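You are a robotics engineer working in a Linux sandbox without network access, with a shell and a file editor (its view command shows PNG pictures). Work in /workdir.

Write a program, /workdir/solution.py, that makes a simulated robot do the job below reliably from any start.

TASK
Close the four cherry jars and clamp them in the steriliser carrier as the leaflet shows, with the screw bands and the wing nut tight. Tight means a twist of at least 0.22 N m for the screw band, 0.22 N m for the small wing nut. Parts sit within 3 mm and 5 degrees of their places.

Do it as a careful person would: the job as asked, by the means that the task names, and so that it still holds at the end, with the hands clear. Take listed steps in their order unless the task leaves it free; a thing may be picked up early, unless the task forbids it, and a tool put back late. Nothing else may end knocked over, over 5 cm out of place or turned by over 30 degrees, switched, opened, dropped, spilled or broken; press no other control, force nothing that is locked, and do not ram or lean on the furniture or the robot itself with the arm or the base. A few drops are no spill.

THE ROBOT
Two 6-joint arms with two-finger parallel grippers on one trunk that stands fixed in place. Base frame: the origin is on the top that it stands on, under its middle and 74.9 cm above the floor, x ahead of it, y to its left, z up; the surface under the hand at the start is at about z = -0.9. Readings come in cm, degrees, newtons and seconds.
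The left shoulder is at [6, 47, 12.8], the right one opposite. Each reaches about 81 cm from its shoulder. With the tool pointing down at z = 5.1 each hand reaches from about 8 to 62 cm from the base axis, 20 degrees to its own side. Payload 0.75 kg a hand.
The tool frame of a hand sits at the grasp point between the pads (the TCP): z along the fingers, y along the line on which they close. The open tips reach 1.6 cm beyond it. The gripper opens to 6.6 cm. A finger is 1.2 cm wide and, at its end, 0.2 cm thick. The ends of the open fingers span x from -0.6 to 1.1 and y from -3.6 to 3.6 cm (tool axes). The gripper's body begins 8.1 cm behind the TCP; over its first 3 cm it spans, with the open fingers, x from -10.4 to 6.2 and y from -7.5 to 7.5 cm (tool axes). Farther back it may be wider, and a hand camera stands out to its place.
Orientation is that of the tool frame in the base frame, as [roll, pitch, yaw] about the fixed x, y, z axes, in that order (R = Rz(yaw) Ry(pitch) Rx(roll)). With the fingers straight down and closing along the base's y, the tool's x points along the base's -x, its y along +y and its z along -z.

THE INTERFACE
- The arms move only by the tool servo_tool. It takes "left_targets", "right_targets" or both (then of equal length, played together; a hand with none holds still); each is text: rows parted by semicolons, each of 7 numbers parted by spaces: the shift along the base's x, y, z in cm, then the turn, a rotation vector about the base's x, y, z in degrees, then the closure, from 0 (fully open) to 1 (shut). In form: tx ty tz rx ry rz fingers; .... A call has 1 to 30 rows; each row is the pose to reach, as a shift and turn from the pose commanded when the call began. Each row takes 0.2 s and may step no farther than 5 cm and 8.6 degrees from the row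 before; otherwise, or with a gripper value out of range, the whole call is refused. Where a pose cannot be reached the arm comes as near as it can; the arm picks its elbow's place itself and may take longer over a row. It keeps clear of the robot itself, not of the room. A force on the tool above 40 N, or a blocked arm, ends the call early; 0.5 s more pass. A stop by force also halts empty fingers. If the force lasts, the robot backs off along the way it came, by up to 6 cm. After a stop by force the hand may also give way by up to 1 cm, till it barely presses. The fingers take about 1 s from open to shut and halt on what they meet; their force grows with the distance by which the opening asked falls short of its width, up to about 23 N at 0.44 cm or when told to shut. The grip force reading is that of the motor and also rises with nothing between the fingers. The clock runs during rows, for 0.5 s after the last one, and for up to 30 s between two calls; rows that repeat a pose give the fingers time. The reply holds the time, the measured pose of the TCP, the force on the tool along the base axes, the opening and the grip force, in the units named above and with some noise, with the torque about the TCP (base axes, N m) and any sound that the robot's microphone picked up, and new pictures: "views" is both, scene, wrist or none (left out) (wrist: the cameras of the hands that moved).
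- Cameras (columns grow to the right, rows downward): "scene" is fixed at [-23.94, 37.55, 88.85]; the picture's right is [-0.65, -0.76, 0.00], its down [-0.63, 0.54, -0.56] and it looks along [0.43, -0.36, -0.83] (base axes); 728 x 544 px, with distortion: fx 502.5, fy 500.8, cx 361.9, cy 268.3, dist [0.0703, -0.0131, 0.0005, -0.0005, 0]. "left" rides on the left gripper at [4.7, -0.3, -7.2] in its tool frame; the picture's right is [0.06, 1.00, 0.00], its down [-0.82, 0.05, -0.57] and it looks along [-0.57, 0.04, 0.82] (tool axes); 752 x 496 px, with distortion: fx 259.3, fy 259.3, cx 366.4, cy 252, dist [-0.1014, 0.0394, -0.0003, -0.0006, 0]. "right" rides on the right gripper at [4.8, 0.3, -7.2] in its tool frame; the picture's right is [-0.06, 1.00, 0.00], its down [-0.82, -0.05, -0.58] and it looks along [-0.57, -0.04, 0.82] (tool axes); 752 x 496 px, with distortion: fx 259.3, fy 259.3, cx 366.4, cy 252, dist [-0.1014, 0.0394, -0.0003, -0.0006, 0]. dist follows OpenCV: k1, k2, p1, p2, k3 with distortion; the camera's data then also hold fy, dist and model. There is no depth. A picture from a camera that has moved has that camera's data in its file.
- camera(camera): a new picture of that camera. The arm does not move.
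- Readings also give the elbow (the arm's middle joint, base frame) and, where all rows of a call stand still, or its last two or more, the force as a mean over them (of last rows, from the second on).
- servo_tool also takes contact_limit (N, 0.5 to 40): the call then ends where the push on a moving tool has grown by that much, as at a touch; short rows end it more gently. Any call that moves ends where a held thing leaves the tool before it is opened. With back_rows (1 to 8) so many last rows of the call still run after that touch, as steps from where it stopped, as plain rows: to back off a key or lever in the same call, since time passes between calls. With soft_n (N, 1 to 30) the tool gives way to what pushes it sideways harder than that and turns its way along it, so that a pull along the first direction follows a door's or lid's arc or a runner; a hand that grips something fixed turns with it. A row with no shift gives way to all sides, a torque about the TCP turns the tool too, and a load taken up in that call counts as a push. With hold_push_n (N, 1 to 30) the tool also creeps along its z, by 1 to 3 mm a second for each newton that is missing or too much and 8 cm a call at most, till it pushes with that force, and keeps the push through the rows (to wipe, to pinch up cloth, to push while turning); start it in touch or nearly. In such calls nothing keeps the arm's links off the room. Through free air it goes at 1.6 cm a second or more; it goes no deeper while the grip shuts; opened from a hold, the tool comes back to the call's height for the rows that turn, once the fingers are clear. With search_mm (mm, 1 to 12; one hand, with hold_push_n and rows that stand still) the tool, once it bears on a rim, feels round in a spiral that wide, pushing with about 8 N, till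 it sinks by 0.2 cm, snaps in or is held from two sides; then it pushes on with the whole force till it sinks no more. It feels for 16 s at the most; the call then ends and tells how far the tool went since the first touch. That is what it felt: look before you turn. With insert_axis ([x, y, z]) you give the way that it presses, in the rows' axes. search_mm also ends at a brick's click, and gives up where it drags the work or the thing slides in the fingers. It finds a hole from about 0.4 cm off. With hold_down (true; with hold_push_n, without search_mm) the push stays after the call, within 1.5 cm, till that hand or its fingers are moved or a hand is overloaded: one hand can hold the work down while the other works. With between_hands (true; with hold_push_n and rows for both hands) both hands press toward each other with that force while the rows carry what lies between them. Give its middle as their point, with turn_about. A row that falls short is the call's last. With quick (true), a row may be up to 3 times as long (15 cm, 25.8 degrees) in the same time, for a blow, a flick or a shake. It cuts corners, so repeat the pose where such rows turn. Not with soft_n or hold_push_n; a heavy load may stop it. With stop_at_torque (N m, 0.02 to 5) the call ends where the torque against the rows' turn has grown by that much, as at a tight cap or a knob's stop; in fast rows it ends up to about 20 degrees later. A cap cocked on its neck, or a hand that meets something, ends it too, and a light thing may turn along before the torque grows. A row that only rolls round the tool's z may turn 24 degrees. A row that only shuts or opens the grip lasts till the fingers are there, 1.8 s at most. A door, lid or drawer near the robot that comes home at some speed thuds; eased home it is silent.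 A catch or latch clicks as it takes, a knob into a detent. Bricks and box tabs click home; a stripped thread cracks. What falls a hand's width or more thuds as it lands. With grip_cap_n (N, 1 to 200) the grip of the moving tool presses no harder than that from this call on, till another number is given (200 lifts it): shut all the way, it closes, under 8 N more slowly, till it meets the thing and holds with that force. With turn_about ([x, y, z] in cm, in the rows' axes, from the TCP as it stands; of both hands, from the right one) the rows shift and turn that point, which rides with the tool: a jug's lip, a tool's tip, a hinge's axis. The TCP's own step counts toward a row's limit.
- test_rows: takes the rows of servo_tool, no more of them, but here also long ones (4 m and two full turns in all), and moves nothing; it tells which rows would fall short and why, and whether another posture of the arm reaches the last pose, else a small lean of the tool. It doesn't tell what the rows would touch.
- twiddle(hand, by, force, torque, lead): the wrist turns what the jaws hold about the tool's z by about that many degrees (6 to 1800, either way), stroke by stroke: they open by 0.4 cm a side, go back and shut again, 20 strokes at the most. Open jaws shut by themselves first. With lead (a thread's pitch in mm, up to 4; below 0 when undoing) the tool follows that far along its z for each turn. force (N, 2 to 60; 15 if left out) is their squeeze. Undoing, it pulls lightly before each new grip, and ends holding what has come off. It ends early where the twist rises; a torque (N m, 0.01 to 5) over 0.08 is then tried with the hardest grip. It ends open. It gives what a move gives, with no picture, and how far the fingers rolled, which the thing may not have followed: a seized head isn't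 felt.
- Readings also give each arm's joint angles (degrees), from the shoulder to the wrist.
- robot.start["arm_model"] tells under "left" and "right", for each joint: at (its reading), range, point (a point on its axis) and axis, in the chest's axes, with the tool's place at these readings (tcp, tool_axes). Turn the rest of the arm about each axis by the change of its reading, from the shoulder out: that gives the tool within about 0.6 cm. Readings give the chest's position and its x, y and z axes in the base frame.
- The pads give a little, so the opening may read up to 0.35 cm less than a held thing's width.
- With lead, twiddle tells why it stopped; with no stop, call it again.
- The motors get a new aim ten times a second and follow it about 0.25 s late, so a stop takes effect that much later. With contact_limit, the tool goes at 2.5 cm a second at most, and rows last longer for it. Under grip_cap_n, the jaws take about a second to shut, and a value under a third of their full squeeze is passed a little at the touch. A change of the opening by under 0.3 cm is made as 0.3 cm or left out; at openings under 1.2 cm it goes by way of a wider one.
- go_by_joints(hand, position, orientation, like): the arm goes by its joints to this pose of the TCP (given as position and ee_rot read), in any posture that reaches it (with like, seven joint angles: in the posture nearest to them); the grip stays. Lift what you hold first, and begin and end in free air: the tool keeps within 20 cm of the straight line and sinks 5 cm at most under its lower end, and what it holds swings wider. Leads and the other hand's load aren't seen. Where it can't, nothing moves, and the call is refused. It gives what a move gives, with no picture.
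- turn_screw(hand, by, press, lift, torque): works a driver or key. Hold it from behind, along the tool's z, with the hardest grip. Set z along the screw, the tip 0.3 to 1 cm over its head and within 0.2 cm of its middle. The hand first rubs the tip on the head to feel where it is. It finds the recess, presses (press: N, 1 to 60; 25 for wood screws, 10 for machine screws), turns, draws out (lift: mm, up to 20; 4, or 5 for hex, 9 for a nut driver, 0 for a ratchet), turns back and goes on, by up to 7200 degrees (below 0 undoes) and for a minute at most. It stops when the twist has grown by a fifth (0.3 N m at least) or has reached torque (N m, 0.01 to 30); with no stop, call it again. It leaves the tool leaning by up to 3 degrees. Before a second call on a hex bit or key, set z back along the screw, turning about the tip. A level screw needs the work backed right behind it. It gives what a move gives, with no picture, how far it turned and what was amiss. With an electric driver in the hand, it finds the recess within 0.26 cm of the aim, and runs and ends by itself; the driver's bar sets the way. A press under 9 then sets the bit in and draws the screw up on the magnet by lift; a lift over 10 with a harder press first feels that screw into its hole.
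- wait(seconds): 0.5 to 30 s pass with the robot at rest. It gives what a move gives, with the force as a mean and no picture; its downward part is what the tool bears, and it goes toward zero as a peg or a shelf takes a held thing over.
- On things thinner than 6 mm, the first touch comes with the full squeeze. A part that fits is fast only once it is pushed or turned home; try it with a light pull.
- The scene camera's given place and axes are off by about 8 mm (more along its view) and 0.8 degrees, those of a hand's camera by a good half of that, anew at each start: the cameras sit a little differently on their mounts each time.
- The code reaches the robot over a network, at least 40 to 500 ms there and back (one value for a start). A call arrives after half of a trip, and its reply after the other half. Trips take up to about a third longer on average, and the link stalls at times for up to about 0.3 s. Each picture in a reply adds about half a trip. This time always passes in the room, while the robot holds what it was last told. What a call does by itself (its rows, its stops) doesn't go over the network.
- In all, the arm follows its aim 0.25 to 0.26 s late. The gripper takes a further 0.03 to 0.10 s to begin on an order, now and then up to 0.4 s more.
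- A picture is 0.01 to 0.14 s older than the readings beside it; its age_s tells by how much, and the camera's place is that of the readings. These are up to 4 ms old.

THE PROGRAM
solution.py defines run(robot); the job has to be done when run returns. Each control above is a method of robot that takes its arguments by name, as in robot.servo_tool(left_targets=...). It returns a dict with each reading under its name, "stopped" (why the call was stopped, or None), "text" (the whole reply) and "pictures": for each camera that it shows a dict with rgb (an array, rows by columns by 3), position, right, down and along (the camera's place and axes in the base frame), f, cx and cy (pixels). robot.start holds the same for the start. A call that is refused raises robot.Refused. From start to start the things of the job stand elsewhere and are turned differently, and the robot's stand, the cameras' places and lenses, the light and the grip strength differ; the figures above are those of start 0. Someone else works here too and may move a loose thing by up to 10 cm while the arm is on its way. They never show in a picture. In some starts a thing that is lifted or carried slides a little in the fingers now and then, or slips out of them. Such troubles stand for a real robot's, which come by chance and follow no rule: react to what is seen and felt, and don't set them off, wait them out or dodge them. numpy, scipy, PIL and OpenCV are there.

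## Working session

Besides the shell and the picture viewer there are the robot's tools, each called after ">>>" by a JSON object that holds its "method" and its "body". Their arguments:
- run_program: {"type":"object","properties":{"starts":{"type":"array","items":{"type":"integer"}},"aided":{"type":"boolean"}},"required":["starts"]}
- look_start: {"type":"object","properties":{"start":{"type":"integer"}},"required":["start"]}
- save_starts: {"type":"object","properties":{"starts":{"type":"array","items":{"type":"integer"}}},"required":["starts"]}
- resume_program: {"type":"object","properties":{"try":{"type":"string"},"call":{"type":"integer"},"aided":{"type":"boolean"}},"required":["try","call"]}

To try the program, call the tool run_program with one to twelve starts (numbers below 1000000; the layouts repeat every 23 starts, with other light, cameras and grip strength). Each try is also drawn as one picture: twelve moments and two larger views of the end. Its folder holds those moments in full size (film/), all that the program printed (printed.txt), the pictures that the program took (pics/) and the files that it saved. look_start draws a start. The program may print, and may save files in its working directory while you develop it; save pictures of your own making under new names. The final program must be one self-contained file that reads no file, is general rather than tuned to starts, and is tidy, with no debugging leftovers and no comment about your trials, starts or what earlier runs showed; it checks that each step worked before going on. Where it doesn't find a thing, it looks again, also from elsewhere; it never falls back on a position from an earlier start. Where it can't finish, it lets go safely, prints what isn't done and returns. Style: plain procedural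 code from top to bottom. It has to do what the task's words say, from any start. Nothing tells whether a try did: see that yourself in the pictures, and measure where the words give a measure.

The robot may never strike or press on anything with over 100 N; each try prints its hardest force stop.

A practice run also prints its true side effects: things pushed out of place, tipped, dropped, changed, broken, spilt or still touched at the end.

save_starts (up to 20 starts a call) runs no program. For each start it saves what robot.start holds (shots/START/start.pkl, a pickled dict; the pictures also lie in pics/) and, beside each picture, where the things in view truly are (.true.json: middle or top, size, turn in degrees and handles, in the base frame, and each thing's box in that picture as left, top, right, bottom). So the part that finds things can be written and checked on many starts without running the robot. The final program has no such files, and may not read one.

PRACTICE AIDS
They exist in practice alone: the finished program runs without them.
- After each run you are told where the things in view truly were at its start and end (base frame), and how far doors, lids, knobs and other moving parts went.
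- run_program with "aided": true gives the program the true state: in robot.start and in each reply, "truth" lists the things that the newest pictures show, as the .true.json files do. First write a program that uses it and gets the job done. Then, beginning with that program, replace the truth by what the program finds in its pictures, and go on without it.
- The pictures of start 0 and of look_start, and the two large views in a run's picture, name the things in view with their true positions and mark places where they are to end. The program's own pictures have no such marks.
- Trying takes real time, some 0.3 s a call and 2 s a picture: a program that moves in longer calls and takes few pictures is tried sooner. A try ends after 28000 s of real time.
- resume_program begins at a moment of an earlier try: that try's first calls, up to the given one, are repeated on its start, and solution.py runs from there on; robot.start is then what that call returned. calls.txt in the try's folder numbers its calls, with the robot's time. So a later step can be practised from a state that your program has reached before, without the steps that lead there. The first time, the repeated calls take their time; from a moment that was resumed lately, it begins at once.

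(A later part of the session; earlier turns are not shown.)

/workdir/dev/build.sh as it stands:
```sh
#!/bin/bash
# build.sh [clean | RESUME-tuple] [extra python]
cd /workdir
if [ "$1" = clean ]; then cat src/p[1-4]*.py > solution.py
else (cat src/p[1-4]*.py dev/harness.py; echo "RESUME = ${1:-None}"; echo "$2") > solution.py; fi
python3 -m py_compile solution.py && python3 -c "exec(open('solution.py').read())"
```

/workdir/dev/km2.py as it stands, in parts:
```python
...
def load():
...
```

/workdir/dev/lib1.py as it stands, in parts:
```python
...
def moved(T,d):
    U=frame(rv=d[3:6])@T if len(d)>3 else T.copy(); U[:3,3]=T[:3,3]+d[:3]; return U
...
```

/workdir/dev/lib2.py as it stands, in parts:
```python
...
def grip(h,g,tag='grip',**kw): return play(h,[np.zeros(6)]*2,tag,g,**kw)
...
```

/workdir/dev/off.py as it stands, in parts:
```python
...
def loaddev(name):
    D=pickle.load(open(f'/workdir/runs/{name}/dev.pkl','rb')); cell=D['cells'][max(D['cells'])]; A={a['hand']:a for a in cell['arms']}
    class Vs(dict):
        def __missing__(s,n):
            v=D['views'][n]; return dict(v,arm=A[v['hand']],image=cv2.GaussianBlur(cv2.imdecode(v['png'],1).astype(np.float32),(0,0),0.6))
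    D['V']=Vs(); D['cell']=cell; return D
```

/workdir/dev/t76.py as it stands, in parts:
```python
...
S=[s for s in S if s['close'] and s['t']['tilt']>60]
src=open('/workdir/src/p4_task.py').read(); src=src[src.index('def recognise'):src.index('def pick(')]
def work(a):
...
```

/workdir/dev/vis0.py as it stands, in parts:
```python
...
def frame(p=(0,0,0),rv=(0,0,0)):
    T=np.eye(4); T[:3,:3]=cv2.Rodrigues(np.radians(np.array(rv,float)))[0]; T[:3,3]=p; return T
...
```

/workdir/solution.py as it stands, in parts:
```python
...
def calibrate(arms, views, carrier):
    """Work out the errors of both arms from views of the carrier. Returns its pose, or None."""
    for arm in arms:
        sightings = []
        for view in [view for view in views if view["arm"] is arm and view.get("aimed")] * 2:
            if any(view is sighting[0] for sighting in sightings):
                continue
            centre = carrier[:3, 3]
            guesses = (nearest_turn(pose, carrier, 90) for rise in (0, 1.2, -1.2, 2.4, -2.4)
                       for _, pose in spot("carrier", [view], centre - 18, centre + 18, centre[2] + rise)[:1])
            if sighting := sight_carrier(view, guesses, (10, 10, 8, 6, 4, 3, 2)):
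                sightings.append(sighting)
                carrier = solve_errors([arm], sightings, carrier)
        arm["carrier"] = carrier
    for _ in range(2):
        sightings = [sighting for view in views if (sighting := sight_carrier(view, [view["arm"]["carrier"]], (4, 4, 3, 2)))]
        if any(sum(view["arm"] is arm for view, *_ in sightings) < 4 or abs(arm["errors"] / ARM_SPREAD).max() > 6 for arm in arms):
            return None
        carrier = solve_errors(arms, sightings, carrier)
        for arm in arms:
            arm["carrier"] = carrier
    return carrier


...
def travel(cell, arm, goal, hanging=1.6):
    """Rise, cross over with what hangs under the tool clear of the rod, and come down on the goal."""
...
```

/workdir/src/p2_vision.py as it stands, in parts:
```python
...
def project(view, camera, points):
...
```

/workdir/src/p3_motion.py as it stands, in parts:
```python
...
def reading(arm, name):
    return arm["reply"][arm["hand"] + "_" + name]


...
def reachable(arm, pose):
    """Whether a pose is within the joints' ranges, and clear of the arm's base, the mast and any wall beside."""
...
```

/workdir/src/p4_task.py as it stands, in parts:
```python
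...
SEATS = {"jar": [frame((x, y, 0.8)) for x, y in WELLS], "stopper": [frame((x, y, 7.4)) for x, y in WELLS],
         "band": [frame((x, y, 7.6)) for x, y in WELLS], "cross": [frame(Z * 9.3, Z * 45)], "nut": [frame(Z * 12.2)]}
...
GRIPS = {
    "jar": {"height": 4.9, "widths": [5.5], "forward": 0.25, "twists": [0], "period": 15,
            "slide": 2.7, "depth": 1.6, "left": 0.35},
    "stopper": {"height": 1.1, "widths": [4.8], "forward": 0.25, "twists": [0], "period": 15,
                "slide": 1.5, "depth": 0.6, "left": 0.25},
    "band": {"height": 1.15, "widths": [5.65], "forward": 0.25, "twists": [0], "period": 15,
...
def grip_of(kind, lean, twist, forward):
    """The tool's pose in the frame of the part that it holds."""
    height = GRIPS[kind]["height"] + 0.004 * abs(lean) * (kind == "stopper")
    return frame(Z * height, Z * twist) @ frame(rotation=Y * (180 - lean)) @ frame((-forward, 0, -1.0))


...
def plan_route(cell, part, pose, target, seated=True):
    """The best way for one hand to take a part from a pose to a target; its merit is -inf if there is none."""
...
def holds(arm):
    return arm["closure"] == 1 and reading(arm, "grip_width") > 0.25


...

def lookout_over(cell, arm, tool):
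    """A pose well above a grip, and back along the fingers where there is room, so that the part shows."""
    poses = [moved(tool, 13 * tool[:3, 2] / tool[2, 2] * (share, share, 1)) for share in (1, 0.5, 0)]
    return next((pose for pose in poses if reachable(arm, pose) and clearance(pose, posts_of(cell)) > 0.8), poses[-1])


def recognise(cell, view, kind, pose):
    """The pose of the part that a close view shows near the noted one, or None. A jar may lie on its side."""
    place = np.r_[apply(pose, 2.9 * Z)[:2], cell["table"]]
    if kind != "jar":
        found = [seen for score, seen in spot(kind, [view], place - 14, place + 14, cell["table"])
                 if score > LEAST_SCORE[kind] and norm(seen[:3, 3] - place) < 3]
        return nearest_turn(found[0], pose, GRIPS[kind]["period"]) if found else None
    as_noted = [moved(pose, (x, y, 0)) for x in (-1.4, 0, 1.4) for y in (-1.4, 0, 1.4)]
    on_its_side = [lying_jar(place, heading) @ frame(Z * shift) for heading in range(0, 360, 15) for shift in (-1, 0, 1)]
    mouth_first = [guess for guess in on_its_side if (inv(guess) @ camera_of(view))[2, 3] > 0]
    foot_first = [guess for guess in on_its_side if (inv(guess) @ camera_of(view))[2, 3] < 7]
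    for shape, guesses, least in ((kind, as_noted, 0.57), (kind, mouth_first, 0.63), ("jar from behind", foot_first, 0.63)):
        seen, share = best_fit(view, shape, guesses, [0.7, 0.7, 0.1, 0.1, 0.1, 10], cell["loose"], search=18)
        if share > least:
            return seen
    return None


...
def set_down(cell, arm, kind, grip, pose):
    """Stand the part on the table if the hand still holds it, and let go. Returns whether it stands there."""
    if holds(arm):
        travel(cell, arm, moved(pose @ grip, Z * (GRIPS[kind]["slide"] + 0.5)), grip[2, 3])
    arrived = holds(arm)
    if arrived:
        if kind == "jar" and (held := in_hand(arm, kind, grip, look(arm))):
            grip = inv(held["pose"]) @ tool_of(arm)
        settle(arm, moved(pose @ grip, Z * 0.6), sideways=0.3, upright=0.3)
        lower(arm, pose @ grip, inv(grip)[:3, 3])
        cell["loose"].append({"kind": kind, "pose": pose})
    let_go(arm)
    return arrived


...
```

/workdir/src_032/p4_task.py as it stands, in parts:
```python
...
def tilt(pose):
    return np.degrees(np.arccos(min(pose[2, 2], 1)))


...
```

```bash
cd /workdir; grep -E "^(5[7-9]|6[0-6]|209|210) " runs/051_start62/trace.txt | sed -E 's/ d \[[^]]*\]//; s/array//g; s/  +/ /g' | cut -c1-190; echo; grep -E "^(1(19|2[0-4])|30[6-9]|31[01]) " runs/051_start67/trace.txt | sed -E 's/ d \[[^]]*\]//; s/array//g; s/  +/ /g' | cut -c1-170; cat dev/t14.py
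```

```text
57 t126 . l close_in>grasp>shut 1 [25.13 15.07 5.46] tl [-39.3 10.5] q5 -25.6 F [0.6, -0.5, 2.2] Tz 0.04 w 5.52 23.1 
58 t127 . l close_in>grasp>shut 2 [25.13 15.07 5.45] tl [-39.3 10.5] q5 -25.6 F [0.6, -1.6, 1.3] Tz 0.04 w 5.52 23.2 
58 t127 GRASP True
58 t127 CLOSE_IN True
59 t128 . l relay>pick>rise 3 [25.1 15.19 6.9 ] tl [-39.5 10.9] q5 -26.6 F [-0.3, 0.7, -4.7] Tz -0.05 w 5.52 23.6 
59 t128 PICK True
60 t130 . l relay>set_down>travel 21 [26.63 15.66 20.28] tl [-34.3 10.6] q5 -43.1 F [0.1, -0.7, -3.3] Tz -0.05 w 0.86 0.0 stopped in row 4 (left hand): the held thing left the tool; the comm
60 t130 !! relay>set_down>travel stopped in row 4 (left hand): the held thing left the tool; the commanded pose is now the measured one {}
61 t130 . l relay>set_down>look 1 [26.64 15.68 20.28] tl [-34.3 10.6] q5 -43.1 F [-1.9, 2.0, -0.3] Tz 0.03 w 0.0 18.7 
61 t130 fit relay>set_down>in_hand jar [26.53 16.33 14.7 ] yaw 171 share 0.12 TRUE [22.7, 24.7] 0.0 yaw -150.0 tilt 0
62 t136 . l relay>set_down>settle 21 [44.25 27.86 4.26] tl [25. 31.2] q5 -119.1 F [0.7, -1.4, 2.5] Tz 0.01 w 0.0 18.9 
63 t137 . l relay>set_down>lower 4 [44.29 27.87 3.66] tl [25.3 31.1] q5 -120.4 F [1.3, -1.0, 1.3] Tz 0.04 w 0.0 18.6 
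64 t138 . l relay>set_down>lower 4 [44.07 27.81 2.77] tl [25.1 30.6] q5 -120.8 F [0.4, -0.8, 1.6] Tz -0.06 w 0.0 18.8 
64 t138 LOWER -1.05
65 t139 . l relay>set_down>let_go 1 [44.11 27.8 2.78] tl [25.2 30.5] q5 -120.9 F [1.8, -2.5, 0.4] Tz 0.02 w 0.0 19.0 
66 t141 . l relay>set_down>let_go 2 [44.2 27.75 2.78] tl [25.4 30.3] q5 -121.1 F [1.4, -1.2, 0.7] Tz -0.02 w 6.6 0.0 
66 t141 SET_DOWN True
209 t436 . l relay>pick>travel 11 [25.79 22. 19.37] tl [ 35.2 -20.1] q5 -58.0 F [2.0, -0.7, 2.8] Tz -0.01 w 6.58 0.0 
210 t436 . l relay>pick>look 1 [25.79 22. 19.37] tl [ 35.1 -20.2] q5 -57.8 F [1.3, -0.3, 2.5] Tz 0.02 w 6.58 0.1 
210 t436 fit relay>pick>recognise jar [22. 23.4 -0.18] yaw -30 share 0.00 TRUE [22.7, 24.7] 0.0 yaw -150.0 tilt 0
210 t436 fit relay>pick>recognise jar [20.02 22.85 2.62] yaw 30 share 0.00 TRUE [22.7, 24.7] 0.0 yaw -150.0 tilt 0
210 t436 fit relay>pick>recognise jar from behind [19.5 24.8 2.62] yaw 0 share 0.00 
210 t436 RECOGNISE None
210 t436 PICK False

119 t246 . l pick>close_in>settle 2 [39.08 28.86 3.56] tl [-0.4 -0.2] q5 -69.4 F [-2.9, 0.7, -0.8] Tz 0.04 w 6.58 0.0 
120 t248 . l close_in>grasp>shut 1 [39.14 28.82 3.57] tl [-0.2 -0.5] q5 -69.4 F [-1.7, 0.6, 0.2] Tz 0.03 w 5.46 33.4 
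121 t249 . l close_in>grasp>shut 2 [39.14 28.82 3.57] tl [-0.2 -0.5] q5 -69.4 F [-0.4, 0.2, -0.1] Tz 0.05 w 5.46 33.2 
121 t249 GRASP True
121 t249 CLOSE_IN True
122 t251 . l relay>pick>rise 3 [39.88 28.23 7.25] tl [ 2.1 -2.1] q5 -69.6 F [-0.2, -2.2, 4.0] Tz 0.05 w 0.0 24.6 stopped in row 3 (left hand): the held thing left the too
122 t251 !! relay>pick>rise stopped in row 3 (left hand): the held thing left the tool; the commanded pose is now the measured one {}
122 t251 PICK True
123 t252 . l relay>set_down>let_go 1 [39.88 28.23 7.25] tl [ 2.1 -2.1] q5 -69.6 F [1.7, -1.0, 4.5] Tz 0.02 w 0.0 24.9 
124 t254 . l relay>set_down>let_go 2 [39.84 28.38 7.13] tl [ 1.9 -1.6] q5 -69.8 F [1.4, 0.0, 1.3] Tz 0.01 w 6.55 0.0 
124 t254 SET_DOWN False
306 t599 . r close_in>grasp>shut 1 [ 37.75 -22.02 3.54] tl [-0.2 -0.8] q5 -12.1 F [-1.5, -1.2, 0.0] Tz -0.07 w 5.46 33.3 
307 t600 . r close_in>grasp>shut 2 [ 37.74 -22.03 3.54] tl [-0.2 -0.8] q5 -12.1 F [-0.7, -0.8, -0.1] Tz -0.02 w 5.46 33.0 
307 t600 GRASP True
307 t600 CLOSE_IN True
308 t602 . r relay>pick>rise 3 [ 37.39 -22.25 5.12] tl [-0.9 -1.3] q5 -12.3 F [-0.5, 0.4, -5.3] Tz -0.04 w 5.46 33.2 
308 t602 PICK True
309 t604 . r relay>set_down>travel 11 [ 38.85 -22.22 18.79] tl [-0.2 -0.8] q5 -8.9 F [-0.2, -0.9, -0.1] Tz 0.02 w 0.0 26.4 stopped in row 4 (right hand): the held thing l
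309 t604 !! relay>set_down>travel stopped in row 4 (right hand): the held thing left the tool; the commanded pose is now the measured one {}
310 t605 . r relay>set_down>let_go 1 [ 38.83 -22.23 18.79] tl [-0.2 -0.8] q5 -8.9 F [-2.9, -1.1, -0.7] Tz 0.03 w 0.0 25.9 
311 t606 . r relay>set_down>let_go 2 [ 38.89 -22.23 18.78] tl [-0.1 -0.8] q5 -8.9 F [0.2, 0.3, 0.9] Tz 0.05 w 6.61 0.0 
311 t606 SET_DOWN False
311 t606 LAY False [ 43.3 -23.06 2.41] [0.93 0.36 0. ]
from off import *
D=loaddev(sys.argv[1]); ims=[]
for n in map(int,sys.argv[3:]):
    im=D['V'][n]['image'][...,::-1].astype(np.uint8).copy(); cv2.putText(im,str(n),(5,25),0,.8,(0,255,255),2)
    for f in D['fits']:
        if f['n']==n:
            M=f['pose']@inv(f['parts'][0]['pose'])
            for u in visible_edges(D['V'][n],[dict(p,pose=M@p['pose']) for p in f['parts']],f['others'])[1]: cv2.circle(im,tuple((u*16).astype(int)),12,(0,255,0) if len(f['parts'])>1 else (255,0,255),-1,cv2.LINE_AA,4)
    ims.append(im[:,126:626])
mont(ims,min(len(ims),int(sys.argv[2])),1)
```

```bash
cd /workdir; python3 - <<'E'
import re,glob,collections
C=collections.Counter(); lo=[]
for f in glob.glob('runs/04*/trace.txt')+glob.glob('runs/05*/trace.txt'):
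    for l in open(f):
        m=re.search(r'\. [lr] (\S*) .* w (\S+) (\S+)',l)
        if m and 0.25<float(m[2])<6.2 and 'let_go' not in m[1]:
            C[int(float(m[3])//5*5)]+=1
            if float(m[3])<15: lo.append((f[5:16],l.split()[0],m[1],m[2],m[3]))
print(sorted(C.items())); print(lo[:20])
E
cd dev; python3 t14.py 051_start62 2 183 210; grep -E "^(178|208) .*PARTS" ../runs/051_start62/trace.txt | grep -o "('jar[^)]*)"
```

```text
[(0, 32), (5, 3), (20, 2387), (25, 22), (30, 9250)]
[('044_start36', '1309', 'screw_home>grasp>shut', '1.86', '4.4'), ('044_start36', '1342', 'screw_home>grasp>shut', '1.86', '0.0'), ('042_start48', '809', 'close_in>grasp>shut', '1.76', '0.1'), ('042_start48', '1006', 'screw_home>grasp>shut', '1.88', '0.1'), ('044_start41', '1050', 'screw_home>grasp>shut', '1.68', '0.0'), ('044_start41', '1250', 'screw_home>grasp>shut', '1.64', '8.4'), ('049_start78', '797', 'screw_home>grasp>shut', '1.91', '0.1'), ('049_start78', '831', 'screw_home>grasp>shut', '1.87', '0.0'), ('049_start78', '853', 'screw_home>grasp>shut', '1.78', '0.0'), ('049_start78', '917', 'screw_home>grasp>shut', '1.79', '0.8'), ('049_start81', '921', 'screw_home>grasp>shut', '2.02', '3.8'), ('049_start81', '1016', 'screw_home>grasp>shut', '1.66', '1.7'), ('042_start39', '1016', 'close_in>grasp>shut', '1.77', '0.0'), ('042_start39', '1139', 'screw_home>grasp>shut', '1.81', '2.1'), ('043_start39', '1301', 'screw_home>grasp>shut', '1.88', '0.1'), ('043_start39', '1326', 'screw_home>grasp>shut', '1.69', '0.0'), ('043_start39', '1373', 'screw_home>grasp>shut', '1.91', '0.0'), ('043_start39', '1456', 'screw_home>grasp>shut', '1.69', '0.0'), ('043_start41', '1317', 'screw_home>grasp>shut', '1.95', '0.1'), ('043_start41', '1398', 'screw_home>grasp>shut', '1.79', '0.0')]
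('jar', 23.4, 24.8)
('jar', 7.6, 9.4)
('jar', 22.4, 11.2)
('jar', 45.2, 0.0)
('jar', 23.4, 24.8)
('jar', 7.4, 9.4)
('jar', 22.4, 11.0)
('jar', 44.8, 0.0)
```

View /workdir/v/a.png

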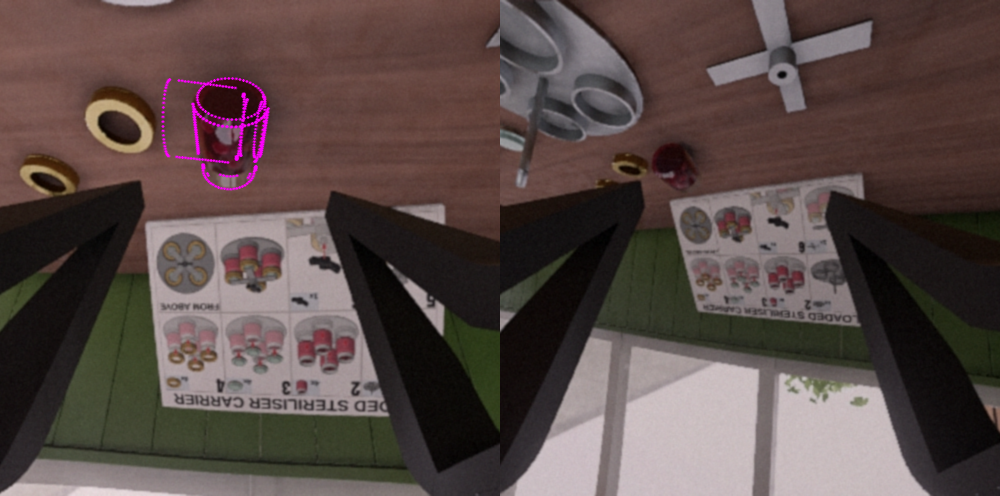

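```bash
cd /workdir; python3 - <<'E'
import re,glob,collections
C=collections.Counter()
for f in glob.glob('runs/04*/trace.txt')+glob.glob('runs/05*/trace.txt'):
    for l in open(f):
        m=re.search(r'\. [lr] (\S*) (\d+) .* w (\S+) (\S+)',l)
        if m and 0.25<float(m[3])<6.2 and 'let_go' not in m[1] and float(m[4])<15: C[m[1],m[2]]+=1
print(C)
p='src/p4_task.py'; s=open(p).read()
s=s.replace('''    return arm["closure"] == 1 and reading(arm, "grip_width") > 0.25
''','''    return arm["closure"] == 1 and reading(arm, "grip_width") > 0.25 and reading(arm, "finger_force") > 5
''')
old=s[s.index('def lookout_over'):s.index('    return next((pose for pose in poses')]
new='''def lookout_over(cell, arm, tool):
    """A pose well above a grip; where there is room, back along the fingers or with less lean, so that the part shows."""
    poses = [moved(tool, 13 * tool[:3, 2] / tool[2, 2] * (share, share, 1), turn * np.cross(Z, tool[:3, 2]))
             for share, turn in ((1, 0), (0.5, 0), (0, 30), (0, 0))]
'''
s=s.replace(old,new)
s=s.replace('("jar from behind", foot_first, 0.63)','("jar from behind", foot_first, 0.57)')
open(p,'w').write(s)
E
cat > dev/t78.py <<'E'
from off import *
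for f in ("p3_motion","p4_task"): exec(open(f"/workdir/src/{f}.py").read())
D=loaddev('051_start62'); cell=D['cells'][208]; arm=[a for a in cell['arms'] if a['hand']=='left'][0]; v=D['V'][210]
for lean in (-65,-55,-45,-24,24,40,55):
    tool=frame((25,25,0))@grip_of('jar',lean,0,.25)
    print(lean,[(project(v,p@arm['mount'],np.array([25,25,3.]))[1].round(),round(180-tilt(p))) for p in [moved(tool, 13 * tool[:3, 2] / tool[2, 2] * (share, share, 1), turn * np.cross(Z, tool[:3, 2])) for share, turn in ((1, 0), (0.5, 0), (0, 30), (0, 0))]])
E
cd dev; python3 t78.py
```

```text
Counter({('screw_home>grasp>shut', '1'): 32, ('close_in>grasp>shut', '1'): 2, ('relay>set_down>travel', '21'): 1})
-65 [(119.0, 65), (194.0, 65), (238.0, 38), (319.0, 65)]
-55 [(128.0, 55), (198.0, 55), (217.0, 30), (290.0, 55)]
-45 [(133.0, 45), (193.0, 45), (198.0, 24), (261.0, 45)]
-24 [(134.0, 24), (168.0, 24), (163.0, 12), (201.0, 24)]
24 [(115.0, 24), (80.0, 24), (89.0, 12), (35.0, 24)]
40 [(106.0, 40), (48.0, 40), (55.0, 21), (-62.0, 40)]
55 [(97.0, 55), (25.0, 55), (12.0, 30), (-328.0, 55)]
```

```bash
cd /workdir; sed -i 's/((1, 0), (0.5, 0), (0, 30), (0, 0))/((1, 0), (0.5, 20), (0, 50), (0.5, 0), (0, 0))/' src/p4_task.py dev/t78.py; cd dev; python3 t78.py
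cat > t79.py <<'E'
from off import *
import glob,collections
for f in ("p3_motion","p4_task"): exec(open(f"/workdir/src/{f}.py").read())
C=collections.Counter()
for d in sorted(glob.glob('../runs/04[2-6]_*/dev.pkl'))[:22]:
    D=pickle.load(open(d,'rb')); cs=[c for n,c in sorted(D['cells'].items()) if c['loose']]
    if not cs: continue
    cell=cs[0]
    for part in cell['loose']:
        if part['kind']=='leaflet': continue
        r=plan_route(cell,part,part['pose'],cell['carrier']@SEATS[part['kind']][0])
        if 'arm' not in r: continue
        tool=r['from']@r['grip']; p=lookout_over(dict(cell,loose=[o for o in cell['loose'] if o is not part]),r['arm'],tool)
        P=[moved(tool, 13 * tool[:3, 2] / tool[2, 2] * (share, share, 1), turn * np.cross(Z, tool[:3, 2])) for share, turn in ((1, 0), (0.5, 20), (0, 50), (0.5, 0), (0, 0))]
        C[r['way'][2],[np.allclose(p,q) for q in P].index(True),reachable(r['arm'],p)]+=1
print(sorted(C.items()))
E
OMP_NUM_THREADS=1 timeout 560 python3 t79.py
```

```text
-65 [(119.0, 65), (129.0, 47), (184.0, 20), (194.0, 65), (319.0, 65)]
-55 [(128.0, 55), (142.0, 39), (166.0, 14), (198.0, 55), (290.0, 55)]
-45 [(133.0, 45), (146.0, 31), (153.0, 10), (193.0, 45), (261.0, 45)]
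-24 [(134.0, 24), (141.0, 16), (135.0, 4), (168.0, 24), (201.0, 24)]
24 [(115.0, 24), (112.0, 16), (119.0, 4), (80.0, 24), (35.0, 24)]
40 [(106.0, 40), (103.0, 27), (108.0, 8), (48.0, 40), (-62.0, 40)]
55 [(97.0, 55), (101.0, 39), (88.0, 14), (25.0, 55), (-328.0, 55)]
[((-24, 0, True), 3), ((-24, 1, True), 3), ((-16, 0, True), 1), ((-8, 0, True), 1), ((0, 0, False), 1), ((0, 0, True), 15), ((8, 0, True), 2), ((24, 4, True), 1), ((32, 0, True), 1)]
```

```bash
cd /workdir; python3 - <<'E'
p='src/p4_task.py'; s=open(p).read()
s=s.replace('''    if holds(arm):
        travel(cell, arm, moved(pose @ grip, Z * (GRIPS[kind]["slide"] + 0.5)), grip[2, 3])
''','''    for _ in range(2):
        if holds(arm) and travel(cell, arm, moved(pose @ grip, Z * (GRIPS[kind]["slide"] + 0.5)), grip[2, 3]):
            break
''')
open(p,'w').write(s)
E
dev/build.sh clean; (cd dev; OMP_NUM_THREADS=1 timeout 500 python3 smoke.py 3 0.0 2>&1 | tail -8); ls -d runs/*_start{1,24,47,70,5,28,51,74} shots/{1,24,5} 2>/dev/null; for d in runs/*_start{1,24,47,70,5,28,51,74}; do [ -d $d ] && { echo $d: $(ls $d | tr '\n' ' '); tail -n 2 $d/printed.txt 2>/dev/null | cut -c1-200; }; done; python3 -m pyflakes solution.py 2>&1 | head; df -h /workdir | tail -1
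```

```text
A jar is missing or would not go in; looking over the table again.
A jar is missing or would not go in; looking over the table again.
A stopper is missing or would not go in; looking over the table again.
A stopper is missing or would not go in; looking over the table again.
A band is missing or would not go in; looking over the table again.
A band is missing or would not go in; looking over the table again.
Not done, as the band does not come tight. Still to be fitted: 4 x band, 1 x cross, 1 x nut
388 calls 505.6000000000013
runs/011_start1
runs/012_start1
runs/020_start1
runs/022_start1
runs/027_start1
runs/029_start1
shots/1
runs/011_start1: calls.txt film.png log.pkl printed.txt solution.py
Refused: row 11 steps farther than a row can; nothing moved
runs/012_start1: calls.txt film.png log.pkl printed.txt solution.py
runs/020_start1: calls.txt dev.pkl film.png printed.txt solution.py trace.txt
numpy._core._exceptions._UFuncOutputCastingError: Cannot cast ufunc 'multiply' output from dtype('float64') to dtype('bool') with casting rule 'same_kind'

runs/022_start1: calls.txt dev.pkl film.png printed.txt solution.py trace.txt
Not done: survey
runs/027_start1: calls.txt film.png printed.txt solution.py trace.txt
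Not done, as the band does not come tight. Still to be fitted: 1 x band, 1 x cross, 1 x nut
runs/029_start1: calls.txt film.png printed.txt solution.py trace.txt
Done: the jars are closed and clamped.
python3.13: No module named pyflakes
/dev/vda        252G  4.7G   77G   6% /
```

```bash
cd /workdir; cp -r src src_052; cp solution.py dev/final_052.py; wc -l solution.py
```

```text
1419 solution.py
```

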